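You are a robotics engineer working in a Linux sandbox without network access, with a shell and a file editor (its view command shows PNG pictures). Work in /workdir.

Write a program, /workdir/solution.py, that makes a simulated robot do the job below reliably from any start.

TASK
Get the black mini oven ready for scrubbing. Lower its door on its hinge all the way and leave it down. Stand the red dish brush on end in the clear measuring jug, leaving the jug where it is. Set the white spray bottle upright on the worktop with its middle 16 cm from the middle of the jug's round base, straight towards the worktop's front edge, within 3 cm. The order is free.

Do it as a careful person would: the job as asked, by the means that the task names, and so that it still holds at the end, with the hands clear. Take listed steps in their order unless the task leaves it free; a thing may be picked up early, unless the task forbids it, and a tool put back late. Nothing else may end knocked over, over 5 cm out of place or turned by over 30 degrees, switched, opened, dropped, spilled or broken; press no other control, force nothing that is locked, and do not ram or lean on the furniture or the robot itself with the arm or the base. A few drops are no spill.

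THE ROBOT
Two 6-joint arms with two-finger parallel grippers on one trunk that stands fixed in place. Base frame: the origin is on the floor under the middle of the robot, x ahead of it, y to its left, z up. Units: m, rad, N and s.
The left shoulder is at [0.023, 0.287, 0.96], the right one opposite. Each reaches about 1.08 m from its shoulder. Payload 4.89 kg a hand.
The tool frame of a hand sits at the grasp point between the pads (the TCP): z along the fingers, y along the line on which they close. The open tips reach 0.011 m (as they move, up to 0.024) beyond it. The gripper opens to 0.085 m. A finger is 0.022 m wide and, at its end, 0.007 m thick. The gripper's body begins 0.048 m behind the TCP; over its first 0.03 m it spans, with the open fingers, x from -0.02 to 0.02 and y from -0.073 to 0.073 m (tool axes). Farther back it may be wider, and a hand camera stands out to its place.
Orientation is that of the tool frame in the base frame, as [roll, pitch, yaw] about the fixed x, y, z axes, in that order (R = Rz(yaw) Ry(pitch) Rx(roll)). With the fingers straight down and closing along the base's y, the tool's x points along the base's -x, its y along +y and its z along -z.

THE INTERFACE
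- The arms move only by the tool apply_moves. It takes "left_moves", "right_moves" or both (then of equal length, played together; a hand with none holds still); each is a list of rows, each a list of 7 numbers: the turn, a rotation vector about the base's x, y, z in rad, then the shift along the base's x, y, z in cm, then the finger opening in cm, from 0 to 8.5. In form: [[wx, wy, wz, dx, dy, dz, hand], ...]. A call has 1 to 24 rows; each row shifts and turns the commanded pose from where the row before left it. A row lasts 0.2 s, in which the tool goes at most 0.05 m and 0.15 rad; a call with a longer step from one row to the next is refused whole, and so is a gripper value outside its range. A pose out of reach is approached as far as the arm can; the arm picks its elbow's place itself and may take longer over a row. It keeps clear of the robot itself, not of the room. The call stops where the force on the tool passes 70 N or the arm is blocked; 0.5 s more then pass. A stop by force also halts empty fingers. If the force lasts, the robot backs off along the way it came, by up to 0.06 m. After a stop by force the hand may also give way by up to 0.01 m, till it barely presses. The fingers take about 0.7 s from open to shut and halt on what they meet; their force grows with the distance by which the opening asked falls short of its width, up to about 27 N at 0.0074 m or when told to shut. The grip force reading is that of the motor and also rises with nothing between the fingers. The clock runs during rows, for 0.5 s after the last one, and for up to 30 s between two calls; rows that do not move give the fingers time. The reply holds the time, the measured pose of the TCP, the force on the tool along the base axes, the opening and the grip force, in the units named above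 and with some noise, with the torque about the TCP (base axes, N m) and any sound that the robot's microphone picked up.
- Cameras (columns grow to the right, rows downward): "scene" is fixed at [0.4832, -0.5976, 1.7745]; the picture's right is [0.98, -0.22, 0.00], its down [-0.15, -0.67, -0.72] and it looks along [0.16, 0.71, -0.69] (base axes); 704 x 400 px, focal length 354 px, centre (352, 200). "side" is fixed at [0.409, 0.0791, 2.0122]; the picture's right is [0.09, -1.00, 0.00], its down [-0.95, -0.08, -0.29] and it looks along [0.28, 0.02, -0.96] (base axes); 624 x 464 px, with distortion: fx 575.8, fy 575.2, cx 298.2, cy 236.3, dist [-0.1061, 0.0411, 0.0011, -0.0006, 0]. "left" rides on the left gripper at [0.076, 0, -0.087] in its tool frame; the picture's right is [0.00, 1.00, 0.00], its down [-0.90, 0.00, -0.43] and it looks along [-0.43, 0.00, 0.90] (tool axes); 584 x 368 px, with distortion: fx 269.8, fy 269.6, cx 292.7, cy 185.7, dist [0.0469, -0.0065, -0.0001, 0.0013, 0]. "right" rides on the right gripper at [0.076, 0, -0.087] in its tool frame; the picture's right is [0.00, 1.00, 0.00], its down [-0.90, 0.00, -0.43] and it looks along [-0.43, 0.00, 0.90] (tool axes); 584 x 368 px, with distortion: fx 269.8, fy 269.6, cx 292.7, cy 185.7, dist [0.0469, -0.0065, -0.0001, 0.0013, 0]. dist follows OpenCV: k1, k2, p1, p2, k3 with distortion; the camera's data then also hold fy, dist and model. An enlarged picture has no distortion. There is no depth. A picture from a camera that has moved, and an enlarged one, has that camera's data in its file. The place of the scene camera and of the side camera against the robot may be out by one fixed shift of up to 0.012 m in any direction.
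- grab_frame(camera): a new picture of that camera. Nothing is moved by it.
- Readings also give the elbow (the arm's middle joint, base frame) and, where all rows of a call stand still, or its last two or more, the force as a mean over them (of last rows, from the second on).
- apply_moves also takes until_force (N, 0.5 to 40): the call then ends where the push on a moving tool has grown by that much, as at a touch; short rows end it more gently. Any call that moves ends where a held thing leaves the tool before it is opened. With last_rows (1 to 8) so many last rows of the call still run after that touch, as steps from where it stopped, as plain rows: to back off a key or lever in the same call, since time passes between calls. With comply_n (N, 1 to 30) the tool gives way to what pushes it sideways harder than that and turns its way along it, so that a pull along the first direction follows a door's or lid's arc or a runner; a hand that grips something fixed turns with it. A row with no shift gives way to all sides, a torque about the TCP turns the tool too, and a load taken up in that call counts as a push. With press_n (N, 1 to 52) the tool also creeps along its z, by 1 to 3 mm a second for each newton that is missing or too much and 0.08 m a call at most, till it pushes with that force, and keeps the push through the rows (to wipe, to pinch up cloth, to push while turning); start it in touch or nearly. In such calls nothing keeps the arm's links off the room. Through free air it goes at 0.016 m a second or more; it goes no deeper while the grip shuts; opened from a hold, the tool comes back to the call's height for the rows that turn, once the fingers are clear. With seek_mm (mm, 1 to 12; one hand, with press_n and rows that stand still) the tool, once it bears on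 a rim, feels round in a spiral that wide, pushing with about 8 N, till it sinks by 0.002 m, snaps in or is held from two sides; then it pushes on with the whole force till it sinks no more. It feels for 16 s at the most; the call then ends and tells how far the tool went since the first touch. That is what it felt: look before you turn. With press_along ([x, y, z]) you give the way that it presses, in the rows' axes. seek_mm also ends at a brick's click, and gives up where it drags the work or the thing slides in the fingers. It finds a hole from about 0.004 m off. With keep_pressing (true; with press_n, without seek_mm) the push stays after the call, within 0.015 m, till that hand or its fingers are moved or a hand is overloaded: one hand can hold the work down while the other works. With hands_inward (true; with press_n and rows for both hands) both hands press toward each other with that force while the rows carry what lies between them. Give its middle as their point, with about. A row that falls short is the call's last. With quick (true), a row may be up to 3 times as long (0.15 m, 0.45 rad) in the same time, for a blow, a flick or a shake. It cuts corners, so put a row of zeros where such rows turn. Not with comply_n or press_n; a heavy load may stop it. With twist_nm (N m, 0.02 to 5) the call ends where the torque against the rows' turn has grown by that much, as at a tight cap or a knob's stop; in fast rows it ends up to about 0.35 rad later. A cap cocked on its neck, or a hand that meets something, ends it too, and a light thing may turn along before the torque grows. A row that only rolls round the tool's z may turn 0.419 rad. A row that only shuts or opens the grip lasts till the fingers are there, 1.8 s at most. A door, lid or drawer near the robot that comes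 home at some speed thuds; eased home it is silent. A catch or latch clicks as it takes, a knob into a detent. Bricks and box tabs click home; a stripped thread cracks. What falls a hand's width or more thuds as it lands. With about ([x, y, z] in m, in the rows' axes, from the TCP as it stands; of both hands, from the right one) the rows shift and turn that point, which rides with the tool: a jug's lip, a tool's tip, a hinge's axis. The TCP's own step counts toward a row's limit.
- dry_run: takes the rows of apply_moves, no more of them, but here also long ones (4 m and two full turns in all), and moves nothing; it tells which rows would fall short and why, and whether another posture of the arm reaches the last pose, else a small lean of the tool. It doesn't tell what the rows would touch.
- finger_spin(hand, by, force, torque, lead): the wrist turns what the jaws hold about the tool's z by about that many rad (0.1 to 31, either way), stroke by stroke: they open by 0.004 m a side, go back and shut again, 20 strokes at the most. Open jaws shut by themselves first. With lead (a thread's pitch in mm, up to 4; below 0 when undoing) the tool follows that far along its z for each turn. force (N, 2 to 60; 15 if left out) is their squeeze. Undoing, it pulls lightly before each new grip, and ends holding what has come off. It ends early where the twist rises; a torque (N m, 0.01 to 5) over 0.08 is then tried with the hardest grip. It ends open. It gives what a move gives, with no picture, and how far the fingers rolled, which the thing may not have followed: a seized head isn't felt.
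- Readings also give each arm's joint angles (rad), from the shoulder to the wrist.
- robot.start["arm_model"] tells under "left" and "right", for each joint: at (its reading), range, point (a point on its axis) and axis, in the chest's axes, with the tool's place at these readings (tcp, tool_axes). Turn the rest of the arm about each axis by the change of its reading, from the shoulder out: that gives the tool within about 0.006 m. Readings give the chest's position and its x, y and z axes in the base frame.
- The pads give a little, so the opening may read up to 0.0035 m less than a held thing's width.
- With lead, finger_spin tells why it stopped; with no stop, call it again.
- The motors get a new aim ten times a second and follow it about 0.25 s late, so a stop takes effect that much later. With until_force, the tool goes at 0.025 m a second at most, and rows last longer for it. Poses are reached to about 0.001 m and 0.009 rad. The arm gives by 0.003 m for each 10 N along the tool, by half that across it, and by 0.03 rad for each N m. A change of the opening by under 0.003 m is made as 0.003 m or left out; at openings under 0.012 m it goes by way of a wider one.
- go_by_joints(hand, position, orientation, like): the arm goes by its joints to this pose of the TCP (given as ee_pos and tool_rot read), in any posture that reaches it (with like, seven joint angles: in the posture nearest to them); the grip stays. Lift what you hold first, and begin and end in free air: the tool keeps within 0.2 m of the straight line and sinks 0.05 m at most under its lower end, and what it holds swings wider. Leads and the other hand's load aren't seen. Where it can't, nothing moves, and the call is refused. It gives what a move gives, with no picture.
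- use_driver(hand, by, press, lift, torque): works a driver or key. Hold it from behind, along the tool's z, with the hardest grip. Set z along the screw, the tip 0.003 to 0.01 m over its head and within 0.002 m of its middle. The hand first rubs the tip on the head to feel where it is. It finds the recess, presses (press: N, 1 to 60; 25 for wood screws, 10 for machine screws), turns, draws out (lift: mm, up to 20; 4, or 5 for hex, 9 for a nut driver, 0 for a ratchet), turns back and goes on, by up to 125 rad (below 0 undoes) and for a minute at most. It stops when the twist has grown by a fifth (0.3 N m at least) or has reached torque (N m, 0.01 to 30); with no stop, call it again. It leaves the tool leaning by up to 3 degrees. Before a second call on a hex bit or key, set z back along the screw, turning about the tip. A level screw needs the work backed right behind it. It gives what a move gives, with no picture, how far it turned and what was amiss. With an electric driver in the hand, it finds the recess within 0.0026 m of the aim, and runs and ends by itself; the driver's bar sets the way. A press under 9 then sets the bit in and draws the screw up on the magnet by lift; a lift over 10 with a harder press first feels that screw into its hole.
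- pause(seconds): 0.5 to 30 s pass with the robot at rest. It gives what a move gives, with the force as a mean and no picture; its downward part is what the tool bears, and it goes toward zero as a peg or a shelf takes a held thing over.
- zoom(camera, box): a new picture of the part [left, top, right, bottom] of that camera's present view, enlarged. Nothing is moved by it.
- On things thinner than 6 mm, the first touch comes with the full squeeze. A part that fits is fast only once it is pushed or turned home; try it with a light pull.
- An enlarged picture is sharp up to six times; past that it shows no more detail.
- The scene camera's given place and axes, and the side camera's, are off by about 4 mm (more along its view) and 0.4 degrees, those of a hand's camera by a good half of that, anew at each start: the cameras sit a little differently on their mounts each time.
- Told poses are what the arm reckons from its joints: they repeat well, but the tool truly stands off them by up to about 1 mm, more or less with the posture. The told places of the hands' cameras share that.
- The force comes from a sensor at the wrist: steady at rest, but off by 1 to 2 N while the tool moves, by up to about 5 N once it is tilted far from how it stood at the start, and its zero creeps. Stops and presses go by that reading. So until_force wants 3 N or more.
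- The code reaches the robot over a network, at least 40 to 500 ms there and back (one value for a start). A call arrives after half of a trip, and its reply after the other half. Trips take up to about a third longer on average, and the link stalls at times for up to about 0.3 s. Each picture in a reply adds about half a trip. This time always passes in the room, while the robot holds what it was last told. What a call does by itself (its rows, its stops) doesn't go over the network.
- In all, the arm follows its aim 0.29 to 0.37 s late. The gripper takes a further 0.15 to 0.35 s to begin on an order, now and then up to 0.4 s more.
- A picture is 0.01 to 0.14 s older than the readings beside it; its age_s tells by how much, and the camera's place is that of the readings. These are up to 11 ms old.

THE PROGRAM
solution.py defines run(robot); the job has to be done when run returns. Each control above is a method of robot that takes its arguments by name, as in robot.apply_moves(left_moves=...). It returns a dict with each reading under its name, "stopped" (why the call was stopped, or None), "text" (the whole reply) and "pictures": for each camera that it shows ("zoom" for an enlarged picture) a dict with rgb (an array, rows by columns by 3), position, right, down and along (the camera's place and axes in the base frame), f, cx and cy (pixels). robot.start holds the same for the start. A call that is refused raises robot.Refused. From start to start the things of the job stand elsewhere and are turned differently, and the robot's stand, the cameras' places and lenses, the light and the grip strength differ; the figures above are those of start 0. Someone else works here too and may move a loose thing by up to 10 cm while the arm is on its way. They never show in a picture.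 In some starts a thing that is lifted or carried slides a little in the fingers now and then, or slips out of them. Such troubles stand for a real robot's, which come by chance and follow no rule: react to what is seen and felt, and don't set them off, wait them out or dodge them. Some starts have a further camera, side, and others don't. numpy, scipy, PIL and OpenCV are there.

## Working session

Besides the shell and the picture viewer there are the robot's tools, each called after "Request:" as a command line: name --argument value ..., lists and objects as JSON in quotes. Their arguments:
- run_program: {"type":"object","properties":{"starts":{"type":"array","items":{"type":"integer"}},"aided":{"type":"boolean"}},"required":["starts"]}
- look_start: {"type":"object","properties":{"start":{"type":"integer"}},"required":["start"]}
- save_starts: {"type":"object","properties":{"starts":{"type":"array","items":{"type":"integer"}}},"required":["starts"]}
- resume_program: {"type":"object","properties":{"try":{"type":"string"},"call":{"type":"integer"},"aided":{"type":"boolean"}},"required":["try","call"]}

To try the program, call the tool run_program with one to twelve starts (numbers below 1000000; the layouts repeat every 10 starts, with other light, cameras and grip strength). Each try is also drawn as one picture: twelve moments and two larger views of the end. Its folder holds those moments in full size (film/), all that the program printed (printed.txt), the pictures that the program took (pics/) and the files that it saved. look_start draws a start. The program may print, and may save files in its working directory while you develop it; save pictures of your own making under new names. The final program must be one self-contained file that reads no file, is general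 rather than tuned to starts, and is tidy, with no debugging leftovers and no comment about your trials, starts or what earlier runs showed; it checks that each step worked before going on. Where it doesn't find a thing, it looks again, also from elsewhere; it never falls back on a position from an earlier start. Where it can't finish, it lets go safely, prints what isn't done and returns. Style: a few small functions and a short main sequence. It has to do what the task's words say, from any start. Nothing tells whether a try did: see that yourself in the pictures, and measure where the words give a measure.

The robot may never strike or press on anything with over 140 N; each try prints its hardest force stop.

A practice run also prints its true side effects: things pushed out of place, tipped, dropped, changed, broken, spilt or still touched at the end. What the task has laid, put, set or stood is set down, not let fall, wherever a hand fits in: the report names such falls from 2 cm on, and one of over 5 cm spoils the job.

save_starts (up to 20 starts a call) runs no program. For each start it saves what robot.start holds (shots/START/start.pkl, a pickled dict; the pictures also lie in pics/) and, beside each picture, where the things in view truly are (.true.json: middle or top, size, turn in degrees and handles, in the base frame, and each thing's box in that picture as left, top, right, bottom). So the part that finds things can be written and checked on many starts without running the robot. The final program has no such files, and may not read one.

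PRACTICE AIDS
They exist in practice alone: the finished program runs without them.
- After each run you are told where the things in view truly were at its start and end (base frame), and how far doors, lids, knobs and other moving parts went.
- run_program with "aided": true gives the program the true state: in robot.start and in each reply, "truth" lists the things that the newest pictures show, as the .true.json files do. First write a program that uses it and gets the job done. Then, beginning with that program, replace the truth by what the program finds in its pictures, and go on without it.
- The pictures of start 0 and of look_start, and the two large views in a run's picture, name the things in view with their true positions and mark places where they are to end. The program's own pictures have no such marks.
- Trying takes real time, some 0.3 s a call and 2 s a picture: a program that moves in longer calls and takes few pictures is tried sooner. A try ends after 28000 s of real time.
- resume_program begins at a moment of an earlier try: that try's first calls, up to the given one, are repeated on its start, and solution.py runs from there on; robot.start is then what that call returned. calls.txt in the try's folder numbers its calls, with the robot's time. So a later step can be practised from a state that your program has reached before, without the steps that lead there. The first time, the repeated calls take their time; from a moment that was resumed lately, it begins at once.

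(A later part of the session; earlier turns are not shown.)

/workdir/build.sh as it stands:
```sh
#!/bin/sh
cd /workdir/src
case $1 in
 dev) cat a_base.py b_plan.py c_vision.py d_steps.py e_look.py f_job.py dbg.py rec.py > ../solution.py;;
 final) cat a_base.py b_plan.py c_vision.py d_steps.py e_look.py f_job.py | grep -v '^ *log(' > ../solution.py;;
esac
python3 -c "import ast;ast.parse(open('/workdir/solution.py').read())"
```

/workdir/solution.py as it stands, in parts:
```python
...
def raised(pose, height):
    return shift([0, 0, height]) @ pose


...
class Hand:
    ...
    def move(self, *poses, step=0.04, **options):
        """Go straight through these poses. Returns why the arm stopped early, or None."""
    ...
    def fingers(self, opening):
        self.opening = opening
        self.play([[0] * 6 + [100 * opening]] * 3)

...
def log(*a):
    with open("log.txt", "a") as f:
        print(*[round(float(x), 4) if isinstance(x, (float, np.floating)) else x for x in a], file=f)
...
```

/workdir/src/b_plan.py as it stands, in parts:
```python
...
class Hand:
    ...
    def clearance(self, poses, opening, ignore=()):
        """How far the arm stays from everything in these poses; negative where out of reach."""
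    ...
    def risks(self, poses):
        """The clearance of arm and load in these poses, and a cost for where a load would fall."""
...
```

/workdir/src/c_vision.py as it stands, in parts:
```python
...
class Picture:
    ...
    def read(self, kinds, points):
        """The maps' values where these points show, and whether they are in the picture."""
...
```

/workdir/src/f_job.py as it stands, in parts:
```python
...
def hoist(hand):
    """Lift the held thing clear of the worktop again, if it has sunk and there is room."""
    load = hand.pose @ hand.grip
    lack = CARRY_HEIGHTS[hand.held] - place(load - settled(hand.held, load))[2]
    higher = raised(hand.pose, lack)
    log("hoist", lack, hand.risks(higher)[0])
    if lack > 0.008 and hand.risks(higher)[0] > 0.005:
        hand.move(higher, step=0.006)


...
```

```bash
cd /workdir && sleep 30; cat tmp/n2_old.txt; (timeout 520 python3 tmp/k6.py real 0 20 > tmp/k6_real.txt 2>&1 &); timeout 520 python3 tmp/k6.py rand 0 20 > tmp/k6_rand.txt 2>&1; sleep 10; cat tmp/k6_real.txt tmp/k6_rand.txt | cut -c1-170
```

```text
old ['FAIL 0.004/4', '0.022/4', '0.013/1', 'FAIL 0.003/4', 'FAIL 0.003/4', '0.016/2', 'FAIL 0.002/4', '0.023/2', '0.017/2', 'FAIL 0.002/4', '0.015/2', '0.009/4']
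0 [0.73 0.27] [ 0.03 -0.41] [ 0.13 -0.32] [-0.14 -0.44] B fit=True - 0.028 S - 0.029 5s
1 [0.78 0.27] [ 0.02 -0.47] [ 0.11 -0.32] [-0.17 -0.43] B fit=True 0.021 0.028 S - 0.027 6s
2 [0.78 0.27] [ 0.1  -0.48] [ 0.17 -0.31] [-0.15 -0.28] B fit=True - 0.018 S 0.029 0.027 7s
3 [0.83 0.26] [ 0.1  -0.59] [ 0.19 -0.41] [ 0.03 -0.37] B fit=True - 0.028 S - 0.031 5s
4 [0.73 0.32] [ 0.16 -0.48] [ 0.19 -0.29] [-0.1  -0.17] B fit=False 0.033 0.012 [-0.14 -0.2 ]91 B2 fit=True - 0.028 S - 0.012 8s
5 [0.73 0.32] [ 0.08 -0.5 ] [ 0.2  -0.48] [-0.04 -0.36] B fit=True 0.024 0.028 S 0.037 0.015 8s
6 [0.78 0.37] [ 0.16 -0.5 ] [ 0.2  -0.29] [-0.01 -0.49] B fit=True - 0.03 S - 0.012 5s
7 [0.78 0.32] [ 0.16 -0.5 ] [ 0.19 -0.3 ] [-0.06 -0.5 ] B fit=True - 0.028 S - 0.022 5s
8 [0.62 0.32] [ 0.09 -0.51] [ 0.19 -0.28] [-0.09 -0.42] B fit=True - 0.028 S 0.032 0.012 6s
9 [0.83 0.22] [ 0.15 -0.53] [ 0.21 -0.34] [-0.1  -0.26] B fit=True - 0.012 S 0.05 0.038 6s
10 [0.72 0.27] [ 0.03 -0.4 ] [ 0.14 -0.32] [-0.13 -0.44] B fit=True - 0.028 S 0.042 0.024 7s
11 [0.78 0.27] [ 0.02 -0.47] [ 0.11 -0.32] [-0.17 -0.43] B fit=True 0.028 0.028 S 0.04 0.028 8s
12 [0.78 0.27] [ 0.11 -0.49] [ 0.17 -0.32] [-0.15 -0.28] B fit=True - 0.018 S - 0.036 5s
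13 [0.83 0.26] [ 0.1  -0.59] [ 0.19 -0.41] [ 0.02 -0.37] B fit=True - 0.028 S 0.045 0.034 6s
14 [0.73 0.32] [ 0.16 -0.47] [ 0.19 -0.28] [-0.1  -0.16] B fit=False 0.03 0.012 [-0.14 -0.2 ]89 B2 fit=True - 0.028 S 0.038 0.012 10s
15 [0.72 0.32] [ 0.08 -0.5 ] [ 0.2  -0.48] [-0.04 -0.36] B fit=True 0.025 0.028 S 0.034 0.016 8s
16 [0.78 0.37] [ 0.16 -0.5 ] [ 0.2  -0.29] [-0.02 -0.49] B fit=True - 0.029 S 0.034 0.012 7s
17 [0.78 0.32] [ 0.15 -0.5 ] [ 0.19 -0.31] [-0.06 -0.5 ] B fit=True - 0.028 S 0.032 0.026 6s
18 [0.63 0.32] [ 0.07 -0.5 ] [ 0.19 -0.28] [-0.09 -0.43] B fit=True - 0.028 S 0.04 0.012 7s
19 [0.83 0.22] [ 0.14 -0.53] [ 0.2  -0.35] [-0.1  -0.26] B fit=True - 0.012 S 0.035 0.04 7s
0 [0.75 0.26] [ 0.17 -0.56] [ 0.2 -0.4] [-0.01 -0.45] B fit=True - 0.028 S 0.029 0.038 7s
1 [0.73 0.37] [ 0.16 -0.48] [ 0.14 -0.31] [-0.1  -0.34] B fit=True 0.012 0.02 S - 0.026 6s
2 [0.67 0.26] [ 0.17 -0.55] [ 0.17 -0.31] [-0.12 -0.5 ] B fit=True - 0.028 S - 0.033 5s
3 [0.64 0.25] [ 0.17 -0.48] [ 0.11 -0.35] [-0.06 -0.46] B fit=True - 0.028 S - 0.028 5s
4 [0.82 0.3 ] [ 0.2  -0.55] [ 0.17 -0.35] [ 0.01 -0.45] B fit=True - 0.028 S 0.032 0.047 6s
5 [0.79 0.35] [ 0.13 -0.52] [ 0.11 -0.35] [-0.07 -0.5 ] B fit=True - 0.029 S 0.024 0.036 7s
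6 [0.73 0.27] [ 0.11 -0.51] [ 0.22 -0.32] [-0.02 -0.39] HEM 0.042 0.022 [-0.09 -0.7 ]30 B fit=True 0.032 0.024 S 0.039 - 12s
7 [0.75 0.36] [ 0.17 -0.53] [ 0.14 -0.3 ] [-0.16 -0.19] B fit=True - 0.028 S - 0.015 5s
8 [0.69 0.38] [ 0.1  -0.45] [ 0.2  -0.35] [-0.07 -0.37] B fit=True 0.033 0.028 S 0.038 0.014 8s
9 [0.8  0.26] [ 0.17 -0.55] [ 0.21 -0.31] [-0.09 -0.44] B fit=True - 0.028 S - 0.029 5s
10 [0.82 0.25] [ 0.09 -0.48] [ 0.14 -0.32] [-0.13 -0.42] B fit=True - 0.028 S 0.038 0.031 7s
11 [0.65 0.29] [ 0.11 -0.49] [ 0.18 -0.37] [-0.13 -0.2 ] B fit=True - 0.028 S 0.037 0.026 6s
12 [0.67 0.37] [ 0.05 -0.48] [ 0.11 -0.37] [-0.07 -0.34] B fit=True - 0.023 S 0.037 0.017 6s
13 [0.8  0.36] [ 0.05 -0.48] [ 0.22 -0.39] [-0.11 -0.3 ] HEM 0.045 0.015 [-0.09 -0.65]60 B fit=True - 0.028 S - - 7s
14 [0.79 0.27] [ 0.16 -0.55] [ 0.18 -0.31] [-0.08 -0.32] B fit=True 0.02 0.025 S - 0.032 6s
15 [0.77 0.35] [ 0.1  -0.55] [ 0.17 -0.38] [-0.01 -0.38] B fit=True - 0.029 S 0.03 0.027 6s
16 [0.74 0.28] [ 0.11 -0.52] [ 0.21 -0.36] [-0.04 -0.36] HEM 0.045 0.034 [-0.09 -0.7 ]60 B fit=True 0.021 0.024 S 0.039 - 10s
17 [0.8  0.24] [ 0.13 -0.51] [ 0.13 -0.35] [-0.07 -0.28] B fit=True - 0.012 S 0.027 0.029 7s
18 [0.7  0.33] [ 0.09 -0.55] [ 0.22 -0.33] [-0.02 -0.29] HEM 0.038 0.024 [-0.09 -0.5 ]90 B fit=True 0.047 0.016 S - - 9s
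19 [0.71 0.37] [ 0.09 -0.55] [ 0.14 -0.31] [ 0.  -0.3] B fit=False 0.033 0.012 [-0.09 -0.35]-60 B2 fit=True - 0.029 S - 0.016 9s
```

```bash
cd /workdir && ./build.sh dev && cat >> solution.py <<'EOF'

_take = take
def take(hand, name, tool):
    _take(hand, name, tool)
    if name == "bottle" and not getattr(take, "staged", False):
        take.staged = True
        log("STAGE: regrip higher")
        up = hand.pose
        hand.move(raised(up, -0.0175), step=0.004)
        hand.fingers(0.046); hand.move(up, step=0.006); hand.fingers(0)
EOF
```

```text
(no output)
```

Request:
run_program --starts '[100,94]'

```text
start 100: the program ran to its end; ended at 284 s after 164 calls; force stops 0; side effects: none; picture: runs/034_start100/film.png
truly, at the start (base frame, m): mini oven door middle [0.727, 0.309, 1.053], turned to -0.0 degrees (shut 0.0, open 88.0); dish brush middle [0.591, -0.17, 0.93], turned 103.0 degrees; jug top [0.757, -0.135, 0.914], turned -90.0 degrees; spray bottle middle [0.859, -0.048, 1.045], turned -90.0 degrees
truly, at the end (base frame, m): mini oven door middle [0.607, 0.309, 0.948], turned to 82.7 degrees (shut 0.0, open 88.0); dish brush middle [0.736, -0.165, 1.025], turned 35.0 degrees; jug top [0.757, -0.135, 0.914], turned -90.0 degrees; spray bottle middle [0.606, -0.129, 1.045], turned -103.0 degrees; right red kitchen unit worktop top [0.808, 0.272, 0.91], turned -90.0 degrees; spray bottle trigger middle [0.615, -0.093, 1.135], turned to -0.0 degrees (shut 0.0, open 20.0); mini oven temperature dial middle [0.713, 0.088, 1.102], turned to 0.0 degrees (shut 0.0, open 270.0); mini oven timer dial middle [0.713, 0.088, 1.004], turned to 0.0 degrees (shut 0.0, open 270.0); measuring jug middle [0.757, -0.15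, 0.982], turned -90.0 degrees
truly, parts that move: mini oven door turns from 0 (shut) to 88 (open) degrees: -0 at the start, -0 to 82.7 on the way, 82.7 at the end; mini oven temperature dial turns from 0 (shut) to 270 (open) degrees: 0 at the start, 0 to 0 on the way, 0 at the end; spray bottle trigger turns from 0 (shut) to 20 (open) degrees: -0 at the start, -0 to -0 on the way, -0 at the end; mini oven timer dial turns from 0 (shut) to 270 (open) degrees: 0 at the start, 0 to 0 on the way, 0 at the end; top right red kitchen unit drawer slides from 0 (shut) to 475 (open) mm: 0 at the start, 0 to 0 on the way, 0 at the end; second right red kitchen unit drawer slides from 0 (shut) to 475 (open) mm: 0 at the start, 0 to 0 on the way, 0 at the end; right red kitchen unit cupboard door turns from 0 (shut) to 94 (open) degrees: 0 at the start, 0 to 0 on the way, 0 at the end

start 94: the program ran to its end; ended at 458 s after 350 calls; force stops 0; side effects: none; picture: runs/034_start94/film.png
truly, at the start (base frame, m): mini oven door middle [0.727, 0.359, 1.053], turned to -0.0 degrees (shut 0.0, open 88.0); dish brush middle [0.625, 0.151, 0.93], turned 147.0 degrees; jug top [0.889, -0.156, 0.914], turned -90.0 degrees; spray bottle middle [0.919, 0.036, 1.045], turned -90.0 degrees; mini oven temperature dial middle [0.713, 0.139, 1.102], turned to 0.0 degrees (shut 0.0, open 270.0)
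truly, at the end (base frame, m): mini oven door middle [0.607, 0.359, 0.948], turned to 82.7 degrees (shut 0.0, open 88.0); dish brush middle [0.889, -0.191, 1.026], turned 105.0 degrees; jug top [0.889, -0.156, 0.914], turned -90.0 degrees; spray bottle middle [0.732, -0.152, 1.045], turned -90.0 degrees; right red kitchen unit worktop top [0.808, 0.323, 0.91], turned -90.0 degrees; spray bottle trigger middle [0.732, -0.115, 1.135], turned to -0.0 degrees (shut 0.0, open 20.0); mini oven temperature dial middle [0.713, 0.139, 1.102], turned to 0.0 degrees (shut 0.0, open 270.0); mini oven timer dial middle [0.713, 0.139, 1.004], turned to 0.0 degrees (shut 0.0, open 270.0)
truly, parts that move: mini oven door turns from 0 (shut) to 88 (open) degrees: -0 at the start, -0 to 82.7 on the way, 82.7 at the end; mini oven temperature dial turns from 0 (shut) to 270 (open) degrees: 0 at the start, 0 to 0 on the way, 0 at the end; mini oven timer dial turns from 0 (shut) to 270 (open) degrees: 0 at the start, 0 to 0 on the way, 0 at the end; spray bottle trigger turns from 0 (shut) to 20 (open) degrees: -0 at the start, -0 to -0 on the way, -0 at the end; right red kitchen unit cupboard door turns from 0 (shut) to 94 (open) degrees: 0 at the start, 0 to 0 on the way, 0 at the end; top right red kitchen unit drawer slides from 0 (shut) to 475 (open) mm: 0 at the start, 0 to 0 on the way, 0 at the end
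stand_brush: the brush slipped out
stand_brush: the brush slipped out
```

```bash
cd /workdir && for s in 034_start100 034_start94; do echo "=== $s"; awk '/STAGE/{p=1} /^post/{p=0} p' runs/$s/log.txt | grep -v "^  still\|^post\|^truth\|jug still\|  search\|^move left" | sed -e 's/stopped in row/STOP/; s/(right hand): the force on the tool changed by as much as was asked.*//' | cut -c1-150; done; ./build.sh final
```

```text
=== 034_start100
STAGE: regrip higher
move right [ 0.858 -0.051  1.109] gap 0.032 F [-0.8, -1.5, -8.2] None 
move right [ 0.858 -0.051  1.109] gap 0.0464 F [-1.3, -1.0, -0.4] None 
move right [ 0.857 -0.052  1.126] gap 0.0464 F [-1.1, -1.4, -0.9] None 
move right [ 0.857 -0.052  1.126] gap 0.0324 F [-1.9, -2.1, -0.8] None 
  held bottle True share 0.3594 0.7911 at [ 0.85  -0.032  0.91 ] 6.0143
move right [ 0.857 -0.052  1.126] gap 0.0324 F [-1.8, -1.8, -0.4] None 
hoist 0.023 -0.05
set down [ 0.599 -0.133  0.91 ] 69.2756 0.0343
route right gap 0.011 cost 2.2487 1 [ 0.857 -0.052  1.126  0.815 -0.018  1.146  0.567 -0.026  1.142  0.599 -0.131  1.145]
move right [ 0.852 -0.046  1.126] gap 0.0324 F [-1.2, -1.9, -1.5] STOP 4 
  held bottle False share 0.7058 0.7819 at [ 0.853 -0.041  0.907] 2.8683
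hoist 0.0227 0.0235
move right [ 0.852 -0.046  1.149] gap 0.0324 F [-1.2, -1.6, -10.2] None 
set down [ 0.599 -0.133  0.91 ] 74.1016 0.03
route right gap 0.0152 cost 1.4152 1 [ 0.852 -0.046  1.149  0.965 -0.322  1.147  0.601 -0.338  1.146  0.598 -0.131  1.145]
move right [ 0.889 -0.138  1.148] gap 0.0324 F [-0.8, -1.0, -9.4] None 
  held bottle True share 0.6254 0.7445 at [ 0.881 -0.135  0.929] 3.0106
move right [ 0.889 -0.138  1.148] gap 0.0324 F [-0.5, -1.3, -9.1] None 
hoist 0.0006 0.03
set down [ 0.599 -0.133  0.91 ] 71.808 0.0347
route right gap 0.03 cost 0.7567 1 [ 0.889 -0.138  1.148  0.873 -0.319  1.148  0.602 -0.329  1.149  0.599 -0.127  1.147]
move right [ 0.881 -0.229  1.148] gap 0.0324 F [-0.8, -1.3, -9.4] None 
  held bottle False share 0.7894 0.7967 at [ 0.878 -0.234  0.928] 0.6258
move right [ 0.874 -0.319  1.148] gap 0.0324 F [-0.8, -1.1, -10.4] None 
  held bottle False share 0.538 0.5568 at [ 0.865 -0.319  0.929] 2.5826
move right [ 0.738 -0.324  1.148] gap 0.0324 F [-0.7, -0.8, -9.6] None 
  held bottle False share 0.7615 0.7933 at [ 0.736 -0.333  0.928] 0.2212
move right [ 0.603 -0.33   1.149] gap 0.0324 F [-0.9, -2.3, -9.6] None 
  held bottle False share 0.7196 0.7639 at [ 0.602 -0.342  0.928] 0.369
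move right [ 0.6   -0.229  1.149] gap 0.0324 F [-0.7, -1.3, -9.2] None 
  held bottle False share 0.7313 0.7776 at [ 0.603 -0.246  0.927] 1.8441
move right [ 0.6   -0.128  1.146] gap 0.0324 F [-1.1, -1.9, -9.6] None 
  held bottle False share 0.739 0.7739 at [ 0.601 -0.137  0.926] 0.8759
hoist 0.0009 0.0493
set down [ 0.599 -0.133  0.91 ] 71.5939 0.0349
move right [ 0.6   -0.128  1.127] gap 0.0324 F [-1.3, -1.7, -5.7] STOP 8 
floor [ 0.    -0.    -0.002]
move right [ 0.6   -0.128  1.127] gap 0.0456 F [-1.0, -3.1, -0.7] None 
move right [ 0.6   -0.127  1.108] gap 0.046 F [-0.9, -1.9, -1.1] None 
move right [ 0.6   -0.127  1.108] gap 0.0601 F [-0.2, -1.7, -1.5] None 
move right [ 0.584 -0.196  1.108] gap 0.0601 F [-0.8, -1.7, -2.0] None 
=== 034_start94
STAGE: regrip higher
move right [0.916 0.028 1.107] gap 0.03 F [-1.3, 0.2, -5.8] None 
move right [0.916 0.028 1.107] gap 0.0464 F [-1.6, 0.2, 1.9] None 
move right [0.917 0.028 1.123] gap 0.0464 F [-1.3, 0.3, -3.3] None 
move right [0.916 0.027 1.124] gap 0.0336 F [-1.6, -3.4, 1.7] None 
  held bottle True share 0.2671 0.6456 at [0.913 0.028 0.912] 4.0999
move right [0.916 0.027 1.124] gap 0.0336 F [-1.5, -3.4, 1.4] None 
hoist 0.0194 -0.0029
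set down [ 0.729 -0.156  0.91 ] 94.8561 0.0707
route right gap 0.012 cost 0.4762 1 [ 0.916  0.027  1.124  0.912  0.029  1.145  0.768 -0.057  1.138  0.722 -0.168  1.14 ]
move right [0.917 0.027 1.124] gap 0.0331 F [-0.3, -2.1, 2.2] STOP 1 
  held bottle False share 0.7013 0.715 at [0.919 0.026 0.91 ] 3.8866
hoist 0.0195 -0.0031
set down [ 0.729 -0.156  0.91 ] 94.5261 0.0709
route right gap 0.012 cost 0.696 1 [ 0.917  0.027  1.124  0.806 -0.027  1.15   0.64  -0.087  1.138  0.722 -0.168  1.14 ]
move right [0.901 0.021 1.127] gap 0.0331 F [-1.1, 0.3, -6.7] STOP 2 
  held bottle False share 0.6454 0.6509 at [0.899 0.011 0.916] 5.9861
hoist 0.0169 0.0026
set down [ 0.729 -0.156  0.91 ] 94.0407 0.071
route right gap 0.012 cost 0.452 1 [ 0.901  0.021  1.127  0.907  0.     1.135  0.749 -0.028  1.142  0.721 -0.168  1.14 ]
move right [ 0.907 -0.     1.135] gap 0.0331 F [-1.2, 0.3, -6.4] None 
  held bottle False share 0.5754 0.5939 at [ 0.905 -0.006  0.924] 5.4737
move right [ 0.829 -0.014  1.139] gap 0.0331 F [-0.9, -0.4, -6.1] None 
  held bottle False share 0.6791 0.7035 at [ 0.834 -0.013  0.927] 2.9494
move right [ 0.749 -0.028  1.142] gap 0.0331 F [-0.8, 0.3, -6.6] None 
  held bottle False share 0.711 0.7247 at [ 0.76  -0.023  0.93 ] 1.9353
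move right [ 0.721 -0.168  1.14 ] gap 0.0331 F [-0.7, 0.6, -6.6] None 
  held bottle False share 0.6777 0.6967 at [ 0.733 -0.16   0.928] 1.7942
hoist 0.0003 0.05
set down [ 0.729 -0.156  0.91 ] 93.8594 0.071
move right [ 0.722 -0.168  1.122] gap 0.0331 F [-0.5, -0.6, -2.5] STOP 8 
floor [ 0.     0.    -0.001]
move right [ 0.722 -0.168  1.121] gap 0.0468 F [-0.6, -0.3, 0.3] None 
move right [ 0.722 -0.168  1.109] gap 0.0468 F [-0.1, -0.3, 2.3] None 
move right [ 0.722 -0.168  1.109] gap 0.0607 F [-1.1, 0.1, 1.8] None 
move right [ 0.681 -0.224  1.109] gap 0.0607 F [-1.0, 0.4, 1.7] None 
```

```bash
cd /workdir && python3 - <<'EOF'
def sub(path, old, new):
    s = open(path).read()
    assert s.count(old) == 1, (path, old, s.count(old))
    open(path, "w").write(s.replace(old, new))
sub("src/f_job.py", '''    log("hoist", lack, hand.risks(higher)[0])
    if lack > 0.008 and hand.risks(higher)[0] > 0.005:
''', '''    log("hoist", lack, hand.clearance(higher, hand.gap))
    if lack > 0.008 and hand.clearance(higher, hand.gap) > 0.005:
''')
sub("src/f_job.py", "if it has sunk and there is room.", "if it has sunk and the arm has room.")
EOF
./build.sh final
awk '/STAGE/{exit} {print}' runs/034_start94/log.txt | grep -v "^  still\|^post\|^truth\|jug still\|^move left\|held .* False\|^route\|search jug\|search bottle" | awk '!/^move/ || /heard/ || /gap 0.00/ || /stopped/' | cut -c1-190
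```

```text
  search oven [0.722 0.318 0.   ] -0.0816 0.5687
  search oven [0.722 0.318 0.   ] -0.0656 0.6859
  search brush [0.626 0.15  0.93 ] yaw 147.1423 up 1.0 share 0.7991 found 0.0185 [1.    0.516 0.85  0.76  0.837 0.69 ]
DUE ['stand_brush', 'place_bottle', 'lower_door']
brush grip right 0.025 -8.0 0.0 0.0 0.0389 0.0 0.0
bottle grip 325.0 20.0 180.0 0.0325 0.0077
bottle grip 325.0 20.0 180.0 0.0325 0.0077
bottle grip 325.0 20.0 180.0 0.0311 0.0077
bottle grip 315.0 15.0 0.0 0.029 0.0033
crowded False
  near brush 0.9268 0.0312 [0.627 0.152 0.93 ] 147.148 change 0.0022
  near brush 0.9366 0.0429 [0.627 0.152 0.93 ] 147.0699 change 0.0004
hoist -0.0 -0.0034
set down [0.581 0.118 0.93 ] 89.9344 0.0341
hoist 0.0001 0.0413
set down [0.581 0.118 0.93 ] 89.9344 0.0341
move right [0.582 0.143 0.949] gap 0.0168 F [0.0, 0.2, 1.2] stopped in row 11 (right hand): the force on the tool changed by as much as was asked; the commanded pose now  
floor [ 0.   -0.    0.01]
  search brush [0.58  0.114 0.93 ] yaw 90.0703 up 1.0 share 0.7693 found 0.0197 [1.    0.767 0.855 0.854 0.755 0.731 0.996]
DUE ['stand_brush', 'place_bottle', 'lower_door']
brush grip right -0.047 10.0 0.0 0.0 0.0625 0.0144 0.0129
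bottle grip 325.0 20.0 180.0 0.0333 0.0077
bottle grip 325.0 20.0 180.0 0.0333 0.0077
bottle grip 325.0 20.0 180.0 0.0308 0.0077
bottle grip 315.0 10.0 0.0 0.0277 0.0035
crowded False
  near brush 0.7825 0.0269 [0.583 0.116 0.93 ] 89.5833 change 0.0042
  near brush 0.8092 0.03 [0.583 0.116 0.93 ] 89.4677 change 0.0008
hoist 0.0008 0.0428
insertion 17 0.0146
move right [ 0.679 -0.032  1.087] gap 0.0 F [0.6, 0.9, -0.8] stopped in row 4 (right hand): the held thing left the tool; the commanded pose is now the measured one 
TROUBLE the brush slipped out
  search brush [0.739 0.031 0.923] yaw 126.6815 up -0.7899 share 0.661 found 0.0106 [ 0.198  0.15   1.     0.979  0.501  0.558 -0.717]
DUE ['stand_brush', 'place_bottle', 'lower_door']
brush grip right -0.047 10.0 0.0 0.0 0.0256 0.015 0.0143
bottle grip 325.0 20.0 180.0 0.0341 0.0077
bottle grip 325.0 20.0 180.0 0.0341 0.0077
bottle grip 325.0 20.0 180.0 0.0309 0.0077
bottle grip 315.0 10.0 0.0 0.0297 0.0035
crowded False
  near brush 0.8288 0.0219 [0.744 0.03  0.924] 127.2401 change 0.008
  near brush 0.7949 0.0262 [0.743 0.03  0.925] 129.4422 change 0.0161
move right [ 0.773 -0.011  0.976] gap 0.0 F [-0.4, 0.3, 0.8] stopped in row 8 (right hand): the held thing left the tool; the commanded pose is now the measured one 
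TROUBLE the brush slipped out
  search brush [0.744 0.03  0.922] yaw 124.758 up -0.7842 share 0.6762 found 0.0107 [0.214 0.162 0.991 0.533 0.985 0.459 1.   ]
DUE ['stand_brush', 'place_bottle', 'lower_door']
brush grip right -0.047 10.0 0.0 0.0 0.0225 0.015 0.0144
bottle grip 325.0 20.0 180.0 0.0302 0.0077
bottle grip 325.0 20.0 180.0 0.0302 0.0077
bottle grip 320.0 20.0 180.0 0.0311 0.0056
bottle grip 310.0 10.0 0.0 0.034 0.0012
crowded False
  near brush 0.8353 0.0215 [0.746 0.031 0.924] 125.6878 change 0.0053
  near brush 0.8562 0.0248 [0.746 0.031 0.923] 125.8131 change 0.0005
hoist 0.0004 -0.012
insertion 11 0.0151
  held brush True share 0.4673 0.6481 at [0.694 0.012 0.949] 149.7017
hoist 0.0278 0.0358
insertion 20 0.0242
  held brush True share 0.5136 0.6216 at [ 0.702 -0.017  1.006] 151.319
hoist 0.0104 0.05
insertion 20 0.0354
hoist -0.1357 -0.0615
insertion 20 0.0354
floor [ 0.     0.    -0.006]
  search brush [ 0.886 -0.193  1.024] yaw 111.3218 up -0.3161 share 0.7294 found 0.0133 [-0.276 -0.007  0.985  0.842  1.     0.828  0.964]
DUE ['place_bottle', 'lower_door']
bottle grip 325.0 20.0 180.0 0.0324 0.0077
  near bottle 0.6559 0.0126 [0.92  0.034 0.91 ] 90.452 change 0.0017
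  near bottle 0.6638 0.0115 [0.92  0.034 0.91 ] 91.0886 change 0.0007
```

View /workdir/runs/034_start94/film.png

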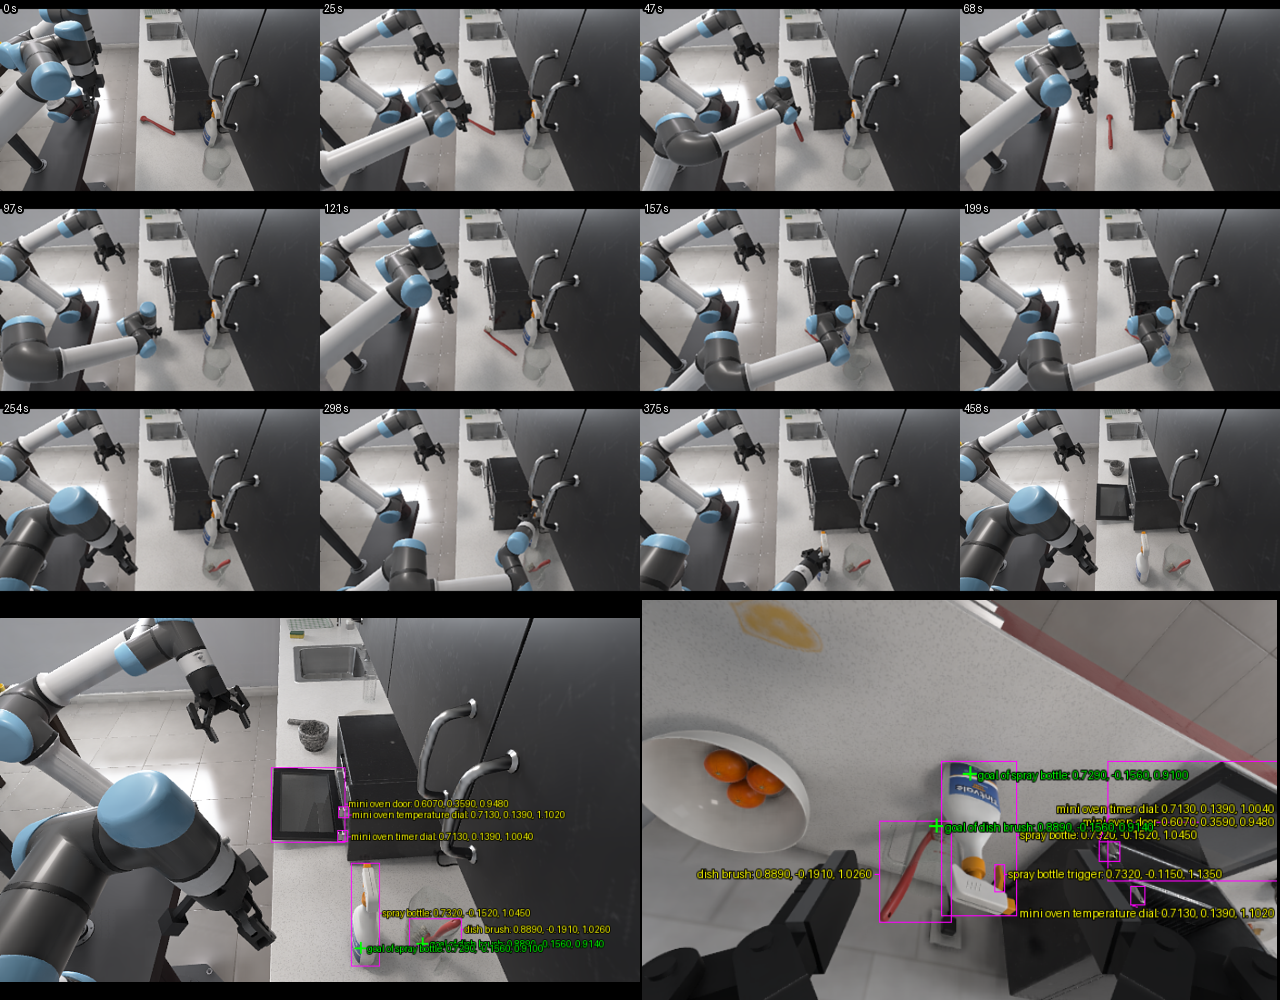

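```bash
cd /workdir && ./build.sh final && awk 'length>120' solution.py; grep -n "STAGE\|pickle\|open(\|truth\| log(" solution.py; wc -l solution.py; tail -22 solution.py; md5sum solution.py
```

```text
1339 solution.py
         lower_door: (set(), door_done, "the oven's door is not down")}
TRIES = 10


def run(robot):
    room = Room()
    right, left = Hand(robot, "right", room), Hand(robot, "left", room)
    right.other, left.other = left, right
    tries = dict.fromkeys(STEPS, 0)
    attempt(find_kitchen, right)
    while room.kitchen is not None:
        survey(right)
        due = [step for step, (needs, done, _) in STEPS.items()
               if needs <= room.things.keys() and not done(room) and tries[step] < TRIES]
        if not due:
            break
        tries[due[0]] += 1
        attempt(due[0], right)
        attempt(let_go, right)
    for _, done, words in STEPS.values():
        if not done(room):
            print("not done:", words)
69e64d6ac8c2ab91bb81c13833391fa6  solution.py
```

Request:
run_program --starts '[105,106,107,108,109,110,111,112,113,114]'

```text
start 105: the program ran to its end; ended at 222 s after 151 calls; force stops 0; side effects: none; picture: runs/035_start105/film.png
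truly, at the start (base frame, m): mini oven door middle [0.727, 0.359, 1.053], turned to -0.0 degrees (shut 0.0, open 88.0); dish brush middle [0.681, -0.042, 0.93], turned -167.0 degrees; jug top [0.808, -0.187, 0.914], turned -90.0 degrees; spray bottle middle [0.925, -0.158, 1.045], turned -90.0 degrees; mini oven temperature dial middle [0.713, 0.138, 1.102], turned to 0.0 degrees (shut 0.0, open 270.0)
truly, at the end (base frame, m): mini oven door middle [0.607, 0.359, 0.948], turned to 82.7 degrees (shut 0.0, open 88.0); dish brush middle [0.805, -0.224, 1.026], turned 75.0 degrees; jug top [0.808, -0.187, 0.914], turned -90.0 degrees; spray bottle middle [0.646, -0.19, 1.045], turned -88.0 degrees; right red kitchen unit worktop top [0.808, 0.322, 0.91], turned -90.0 degrees; spray bottle trigger middle [0.644, -0.153, 1.135], turned to -0.0 degrees (shut 0.0, open 20.0); mini oven temperature dial middle [0.713, 0.138, 1.102], turned to 0.0 degrees (shut 0.0, open 270.0); mini oven timer dial middle [0.713, 0.138, 1.004], turned to 0.0 degrees (shut 0.0, open 270.0); measuring jug middle [0.808, -0.202, 0.982], turned -90.0 degrees
truly, parts that move: mini oven door turns from 0 (shut) to 88 (open) degrees: -0 at the start, -0 to 82.7 on the way, 82.7 at the end; mini oven temperature dial turns from 0 (shut) to 270 (open) degrees: 0 at the start, 0 to 0 on the way, 0 at the end; mini oven timer dial turns from 0 (shut) to 270 (open) degrees: 0 at the start, 0 to 0 on the way, 0 at the end; spray bottle trigger turns from 0 (shut) to 20 (open) degrees: -0 at the start, -0 to -0 on the way, -0 at the end; top right red kitchen unit drawer slides from 0 (shut) to 475 (open) mm: 0 at the start, 0 to 0 on the way, 0 at the end; right red kitchen unit cupboard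 door turns from 0 (shut) to 94 (open) degrees: 0 at the start, 0 to 0 on the way, 0 at the end

start 106: the program ran to its end; ended at 263 s after 141 calls; force stops 0; side effects: none; picture: runs/035_start106/film.png
truly, at the start (base frame, m): mini oven door middle [0.777, 0.409, 1.053], turned to -0.0 degrees (shut 0.0, open 88.0); dish brush middle [0.756, -0.118, 0.93], turned -126.0 degrees; jug top [0.933, -0.128, 0.914], turned -90.0 degrees; spray bottle middle [0.976, 0.085, 1.045], turned -90.0 degrees
truly, at the end (base frame, m): mini oven door middle [0.657, 0.409, 0.948], turned to 82.7 degrees (shut 0.0, open 88.0); dish brush middle [0.932, -0.167, 1.028], turned 72.0 degrees; jug top [0.933, -0.128, 0.914], turned -90.0 degrees; spray bottle middle [0.775, -0.127, 1.045], turned -90.0 degrees; right red kitchen unit worktop top [0.858, 0.372, 0.91], turned -90.0 degrees; spray bottle trigger middle [0.775, -0.091, 1.135], turned to -0.0 degrees (shut 0.0, open 20.0); mini oven temperature dial middle [0.763, 0.188, 1.102], turned to 0.0 degrees (shut 0.0, open 270.0); mini oven timer dial middle [0.763, 0.188, 1.004], turned to 0.0 degrees (shut 0.0, open 270.0)
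truly, parts that move: mini oven door turns from 0 (shut) to 88 (open) degrees: -0 at the start, -0 to 82.7 on the way, 82.7 at the end; mini oven temperature dial turns from 0 (shut) to 270 (open) degrees: 0 at the start, 0 to 0 on the way, 0 at the end; mini oven timer dial turns from 0 (shut) to 270 (open) degrees: 0 at the start, 0 to 0 on the way, 0 at the end; spray bottle trigger turns from 0 (shut) to 20 (open) degrees: -0 at the start, -0 to -0 on the way, -0 at the end; top right red kitchen unit drawer slides from 0 (shut) to 475 (open) mm: 0 at the start, 0 to 0 on the way, 0 at the end; second right red kitchen unit drawer slides from 0 (shut) to 475 (open) mm: 0 at the start, 0 to 0 on the way, 0 at the end; right red kitchen unit cupboard door turns from 0 (shut) to 94 (open) degrees: 0 at the start, 0 to 0 on the way, 0 at the end

start 107: the program ran to its end; ended at 274 s after 147 calls; force stops 0; side effects: none; picture: runs/035_start107/film.png
truly, at the start (base frame, m): mini oven door middle [0.777, 0.359, 1.053], turned to -0.0 degrees (shut 0.0, open 88.0); dish brush middle [0.722, -0.176, 0.93], turned -117.0 degrees; jug top [0.934, -0.178, 0.914], turned -90.0 degrees; spray bottle middle [0.97, 0.018, 1.045], turned -90.0 degrees
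truly, at the end (base frame, m): mini oven door middle [0.657, 0.359, 0.948], turned to 82.7 degrees (shut 0.0, open 88.0); dish brush middle [0.939, -0.213, 1.024], turned 73.0 degrees; jug top [0.934, -0.178, 0.914], turned -90.0 degrees; spray bottle middle [0.769, -0.176, 1.045], turned -90.0 degrees; right red kitchen unit worktop top [0.858, 0.322, 0.91], turned -90.0 degrees; spray bottle trigger middle [0.769, -0.14, 1.135], turned to -0.0 degrees (shut 0.0, open 20.0); mini oven temperature dial middle [0.763, 0.138, 1.102], turned to 0.0 degrees (shut 0.0, open 270.0); mini oven timer dial middle [0.763, 0.138, 1.004], turned to 0.0 degrees (shut 0.0, open 270.0)
truly, parts that move: mini oven door turns from 0 (shut) to 88 (open) degrees: -0 at the start, -0 to 82.7 on the way, 82.7 at the end; mini oven temperature dial turns from 0 (shut) to 270 (open) degrees: 0 at the start, 0 to 0 on the way, 0 at the end; mini oven timer dial turns from 0 (shut) to 270 (open) degrees: 0 at the start, 0 to 0 on the way, 0 at the end; spray bottle trigger turns from 0 (shut) to 20 (open) degrees: -0 at the start, -0 to -0 on the way, -0 at the end; top right red kitchen unit drawer slides from 0 (shut) to 475 (open) mm: 0 at the start, 0 to 0 on the way, 0 at the end; second right red kitchen unit drawer slides from 0 (shut) to 475 (open) mm: 0 at the start, 0 to 0 on the way, 0 at the end; right red kitchen unit cupboard door turns from 0 (shut) to 94 (open) degrees: 0 at the start, 0 to 0 on the way, 0 at the end

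start 108: the program ran to its end; ended at 256 s after 153 calls; force stops 0; side effects: none; picture: runs/035_start108/film.png
truly, at the start (base frame, m): mini oven door middle [0.627, 0.359, 1.053], turned to -0.0 degrees (shut 0.0, open 88.0); dish brush middle [0.53, -0.107, 0.93], turned 61.0 degrees; jug top [0.705, -0.184, 0.914], turned -90.0 degrees; spray bottle middle [0.814, 0.041, 1.045], turned -90.0 degrees; mini oven temperature dial middle [0.613, 0.138, 1.102], turned to 0.0 degrees (shut 0.0, open 270.0); mini oven timer dial middle [0.613, 0.138, 1.004], turned to 0.0 degrees (shut 0.0, open 270.0)
truly, at the end (base frame, m): mini oven door middle [0.507, 0.359, 0.948], turned to 82.7 degrees (shut 0.0, open 88.0); dish brush middle [0.677, -0.201, 1.024], turned 21.0 degrees; jug top [0.705, -0.184, 0.914], turned -90.0 degrees; spray bottle middle [0.541, -0.185, 1.045], turned -114.0 degrees; right red kitchen unit worktop top [0.708, 0.322, 0.91], turned -90.0 degrees; spray bottle trigger middle [0.555, -0.152, 1.135], turned to -0.0 degrees (shut 0.0, open 20.0); mini oven temperature dial middle [0.613, 0.138, 1.102], turned to 0.0 degrees (shut 0.0, open 270.0); mini oven timer dial middle [0.613, 0.138, 1.004], turned to 0.0 degrees (shut 0.0, open 270.0); measuring jug middle [0.705, -0.199, 0.982], turned -90.0 degrees
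truly, parts that move: mini oven door turns from 0 (shut) to 88 (open) degrees: -0 at the start, -0 to 82.7 on the way, 82.7 at the end; mini oven temperature dial turns from 0 (shut) to 270 (open) degrees: 0 at the start, 0 to 0 on the way, 0 at the end; mini oven timer dial turns from 0 (shut) to 270 (open) degrees: 0 at the start, 0 to 0 on the way, 0 at the end; spray bottle trigger turns from 0 (shut) to 20 (open) degrees: -0 at the start, -0 to -0 on the way, -0 at the end; top right red kitchen unit drawer slides from 0 (shut) to 475 (open) mm: 0 at the start, 0 to 0 on the way, 0 at the end; second right red kitchen unit drawer slides from 0 (shut) to 475 (open) mm: 0 at the start, 0 to 0 on the way, 0 at the end

start 109: the program ran to its end; ended at 293 s after 188 calls; force stops 0; side effects: none; picture: runs/035_start109/film.png
truly, at the start (base frame, m): mini oven door middle [0.827, 0.259, 1.053], turned to -0.0 degrees (shut 0.0, open 88.0); dish brush middle [0.729, -0.039, 0.93], turned 65.0 degrees; jug top [0.968, -0.313, 0.914], turned -90.0 degrees; spray bottle middle [1.027, -0.123, 1.045], turned -90.0 degrees
truly, at the end (base frame, m): mini oven door middle [0.707, 0.259, 0.948], turned to 82.7 degrees (shut 0.0, open 88.0); dish brush middle [0.974, -0.348, 1.024], turned 72.0 degrees; jug top [0.968, -0.313, 0.914], turned -90.0 degrees; spray bottle middle [0.807, -0.315, 1.045], turned -92.0 degrees; right red kitchen unit worktop top [0.908, 0.222, 0.91], turned -90.0 degrees; spray bottle trigger middle [0.809, -0.278, 1.135], turned to -0.0 degrees (shut 0.0, open 20.0); mini oven temperature dial middle [0.813, 0.038, 1.102], turned to 0.0 degrees (shut 0.0, open 270.0); mini oven timer dial middle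 [0.813, 0.038, 1.004], turned to 0.0 degrees (shut 0.0, open 270.0)
truly, parts that move: mini oven door turns from 0 (shut) to 88 (open) degrees: -0 at the start, -0 to 82.7 on the way, 82.7 at the end; mini oven temperature dial turns from 0 (shut) to 270 (open) degrees: 0 at the start, 0 to 0 on the way, 0 at the end; mini oven timer dial turns from 0 (shut) to 270 (open) degrees: 0 at the start, 0 to 0 on the way, 0 at the end; spray bottle trigger turns from 0 (shut) to 20 (open) degrees: -0 at the start, -0 to -0 on the way, -0 at the end; top right red kitchen unit drawer slides from 0 (shut) to 475 (open) mm: 0 at the start, 0 to 0 on the way, 0 at the end
stand_brush: the brush slipped out

start 110: the program ran to its end; ended at 236 s after 149 calls; force stops 0; side effects: none; picture: runs/035_start110/film.png
truly, at the start (base frame, m): mini oven door middle [0.727, 0.309, 1.053], turned to -0.0 degrees (shut 0.0, open 88.0); dish brush middle [0.591, -0.17, 0.93], turned 103.0 degrees; jug top [0.757, -0.135, 0.914], turned -90.0 degrees; spray bottle middle [0.859, -0.048, 1.045], turned -90.0 degrees; mini oven temperature dial middle [0.713, 0.088, 1.102], turned to 0.0 degrees (shut 0.0, open 270.0)
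truly, at the end (base frame, m): mini oven door middle [0.607, 0.309, 0.948], turned to 82.7 degrees (shut 0.0, open 88.0); dish brush middle [0.742, -0.169, 1.026], turned 48.0 degrees; jug top [0.757, -0.135, 0.914], turned -90.0 degrees; spray bottle middle [0.598, -0.131, 1.045], turned -90.0 degrees; right red kitchen unit worktop top [0.808, 0.272, 0.91], turned -90.0 degrees; spray bottle trigger middle [0.599, -0.094, 1.135], turned to -0.0 degrees (shut 0.0, open 20.0); mini oven temperature dial middle [0.713, 0.088, 1.102], turned to 0.0 degrees (shut 0.0, open 270.0); mini oven timer dial middle [0.713, 0.088, 1.004], turned to 0.0 degrees (shut 0.0, open 270.0); measuring jug middle [0.757, -0.15, 0.982], turned -90.0 degrees
truly, parts that move: mini oven door turns from 0 (shut) to 88 (open) degrees: -0 at the start, -0 to 82.7 on the way, 82.7 at the end; mini oven temperature dial turns from 0 (shut) to 270 (open) degrees: 0 at the start, 0 to 0 on the way, 0 at the end; spray bottle trigger turns from 0 (shut) to 20 (open) degrees: -0 at the start, -0 to -0 on the way, -0 at the end; mini oven timer dial turns from 0 (shut) to 270 (open) degrees: 0 at the start, 0 to 0 on the way, 0 at the end; top right red kitchen unit drawer slides from 0 (shut) to 475 (open) mm: 0 at the start, 0 to 0 on the way, 0 at the end; second right red kitchen unit drawer slides from 0 (shut) to 475 (open) mm: 0 at the start, 0 to 0 on the way, 0 at the end; right red kitchen unit cupboard door turns from 0 (shut) to 94 (open) degrees: 0 at the start, 0 to 0 on the way, 0 at the end

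start 111: the program ran to its end; ended at 250 s after 161 calls; force stops 0; side effects: none; picture: runs/035_start111/film.png
truly, at the start (base frame, m): mini oven door middle [0.777, 0.309, 1.053], turned to -0.0 degrees (shut 0.0, open 88.0); dish brush middle [0.613, -0.163, 0.93], turned 121.0 degrees; jug top [0.8, -0.198, 0.914], turned -90.0 degrees; spray bottle middle [0.886, -0.047, 1.045], turned -90.0 degrees
truly, at the end (base frame, m): mini oven door middle [0.657, 0.309, 0.948], turned to 82.7 degrees (shut 0.0, open 88.0); dish brush middle [0.776, -0.215, 1.023], turned 22.0 degrees; jug top [0.8, -0.198, 0.914], turned -90.0 degrees; spray bottle middle [0.643, -0.2, 1.045], turned -100.0 degrees; right red kitchen unit worktop top [0.858, 0.272, 0.91], turned -90.0 degrees; spray bottle trigger middle [0.65, -0.164, 1.135], turned to -0.0 degrees (shut 0.0, open 20.0); mini oven temperature dial middle [0.763, 0.088, 1.102], turned to 0.0 degrees (shut 0.0, open 270.0); measuring jug middle [0.8, -0.213, 0.982], turned -90.0 degrees; mini oven timer dial middle [0.763, 0.088, 1.004], turned to 0.0 degrees (shut 0.0, open 270.0)
truly, parts that move: mini oven door turns from 0 (shut) to 88 (open) degrees: -0 at the start, -0 to 82.7 on the way, 82.7 at the end; mini oven temperature dial turns from 0 (shut) to 270 (open) degrees: 0 at the start, 0 to 0 on the way, 0 at the end; spray bottle trigger turns from 0 (shut) to 20 (open) degrees: -0 at the start, -0 to -0 on the way, -0 at the end; mini oven timer dial turns from 0 (shut) to 270 (open) degrees: 0 at the start, 0 to 0 on the way, 0 at the end; top right red kitchen unit drawer slides from 0 (shut) to 475 (open) mm: 0 at the start, 0 to 0 on the way, 0 at the end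; second right red kitchen unit drawer slides from 0 (shut) to 475 (open) mm: 0 at the start, 0 to 0 on the way, 0 at the end; right red kitchen unit cupboard door turns from 0 (shut) to 94 (open) degrees: 0 at the start, 0 to 0 on the way, 0 at the end

start 112: the program ran to its end; ended at 234 s after 157 calls; force stops 0; side effects: none; picture: runs/035_start112/film.png
truly, at the start (base frame, m): mini oven door middle [0.777, 0.309, 1.053], turned to -0.0 degrees (shut 0.0, open 88.0); dish brush middle [0.63, -0.013, 0.93], turned 36.0 degrees; jug top [0.884, -0.217, 0.914], turned -90.0 degrees; spray bottle middle [0.945, -0.037, 1.045], turned -90.0 degrees
truly, at the end (base frame, m): mini oven door middle [0.657, 0.309, 0.948], turned to 82.7 degrees (shut 0.0, open 88.0); dish brush middle [0.87, -0.254, 1.027], turned 50.0 degrees; jug top [0.884, -0.217, 0.914], turned -90.0 degrees; spray bottle middle [0.724, -0.213, 1.045], turned -96.0 degrees; right red kitchen unit worktop top [0.858, 0.272, 0.91], turned -90.0 degrees; spray bottle trigger middle [0.727, -0.177, 1.135], turned to -0.0 degrees (shut 0.0, open 20.0); mini oven temperature dial middle [0.763, 0.088, 1.102], turned to 0.0 degrees (shut 0.0, open 270.0); mini oven timer dial middle [0.763, 0.088, 1.004], turned to 0.0 degrees (shut 0.0, open 270.0)
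truly, parts that move: mini oven door turns from 0 (shut) to 88 (open) degrees: -0 at the start, -0 to 82.7 on the way, 82.7 at the end; mini oven temperature dial turns from 0 (shut) to 270 (open) degrees: 0 at the start, 0 to 0 on the way, 0 at the end; mini oven timer dial turns from 0 (shut) to 270 (open) degrees: 0 at the start, 0 to 0 on the way, 0 at the end; spray bottle trigger turns from 0 (shut) to 20 (open) degrees: -0 at the start, -0 to -0 on the way, -0 at the end; top right red kitchen unit drawer slides from 0 (shut) to 475 (open) mm: 0 at the start, 0 to 0 on the way, 0 at the end; right red kitchen unit cupboard door turns from 0 (shut) to 94 (open) degrees: 0 at the start, 0 to 0 on the way, 0 at the end

start 113: the program ran to its end; ended at 225 s after 155 calls; force stops 0; side effects: none; picture: runs/035_start113/film.png
truly, at the start (base frame, m): mini oven door middle [0.827, 0.309, 1.053], turned to -0.0 degrees (shut 0.0, open 88.0); dish brush middle [0.851, -0.103, 0.93], turned 140.0 degrees; jug top [0.93, -0.328, 0.914], turned -90.0 degrees; spray bottle middle [1.024, -0.141, 1.045], turned -90.0 degrees
truly, at the end (base frame, m): mini oven door middle [0.707, 0.309, 0.948], turned to 82.7 degrees (shut 0.0, open 88.0); dish brush middle [0.928, -0.368, 1.028], turned 66.0 degrees; jug top [0.93, -0.328, 0.914], turned -90.0 degrees; spray bottle middle [0.77, -0.325, 1.045], turned -94.0 degrees; right red kitchen unit worktop top [0.908, 0.272, 0.91], turned -90.0 degrees; spray bottle trigger middle [0.772, -0.289, 1.135], turned to -0.0 degrees (shut 0.0, open 20.0); mini oven temperature dial middle [0.813, 0.088, 1.102], turned to 0.0 degrees (shut 0.0, open 270.0); mini oven timer dial middle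 [0.813, 0.088, 1.004], turned to 0.0 degrees (shut 0.0, open 270.0); measuring jug middle [0.93, -0.343, 0.982], turned -90.0 degrees
truly, parts that move: mini oven door turns from 0 (shut) to 88 (open) degrees: -0 at the start, -0 to 82.7 on the way, 82.7 at the end; mini oven temperature dial turns from 0 (shut) to 270 (open) degrees: 0 at the start, 0 to 0 on the way, 0 at the end; mini oven timer dial turns from 0 (shut) to 270 (open) degrees: 0 at the start, 0 to 0 on the way, 0 at the end; spray bottle trigger turns from 0 (shut) to 20 (open) degrees: -0 at the start, -0 to -0 on the way, -0 at the end; top right red kitchen unit drawer slides from 0 (shut) to 475 (open) mm: 0 at the start, 0 to 0 on the way, 0 at the end; second right red kitchen unit drawer slides from 0 (shut) to 475 (open) mm: 0 at the start, 0 to 0 on the way, 0 at the end

start 114: the program ran to its end; ended at 342 s after 203 calls; force stops 0; side effects: none; picture: runs/035_start114/film.png
truly, at the start (base frame, m): mini oven door middle [0.727, 0.359, 1.053], turned to -0.0 degrees (shut 0.0, open 88.0); dish brush middle [0.625, 0.151, 0.93], turned 147.0 degrees; jug top [0.889, -0.156, 0.914], turned -90.0 degrees; spray bottle middle [0.919, 0.035, 1.045], turned -90.0 degrees
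truly, at the end (base frame, m): mini oven door middle [0.607, 0.359, 0.948], turned to 82.7 degrees (shut 0.0, open 88.0); dish brush middle [0.874, -0.19, 1.025], turned 47.0 degrees; jug top [0.889, -0.156, 0.914], turned -90.0 degrees; spray bottle middle [0.727, -0.153, 1.045], turned -90.0 degrees; right red kitchen unit worktop top [0.808, 0.322, 0.91], turned -90.0 degrees; spray bottle trigger middle [0.727, -0.116, 1.135], turned to -0.0 degrees (shut 0.0, open 20.0); mini oven temperature dial middle [0.713, 0.138, 1.102], turned to 0.0 degrees (shut 0.0, open 270.0); mini oven timer dial middle [0.713, 0.138, 1.004], turned to 0.0 degrees (shut 0.0, open 270.0)
truly, parts that move: mini oven door turns from 0 (shut) to 88 (open) degrees: -0 at the start, -0 to 82.7 on the way, 82.7 at the end; mini oven temperature dial turns from 0 (shut) to 270 (open) degrees: 0 at the start, 0 to 0 on the way, 0 at the end; mini oven timer dial turns from 0 (shut) to 270 (open) degrees: 0 at the start, 0 to 0 on the way, 0 at the end; spray bottle trigger turns from 0 (shut) to 20 (open) degrees: -0 at the start, -0 to -0 on the way, -0 at the end; right red kitchen unit cupboard door turns from 0 (shut) to 94 (open) degrees: 0 at the start, 0 to 0 on the way, 0 at the end; top right red kitchen unit drawer slides from 0 (shut) to 475 (open) mm: 0 at the start, 0 to 0 on the way, 0 at the end
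```

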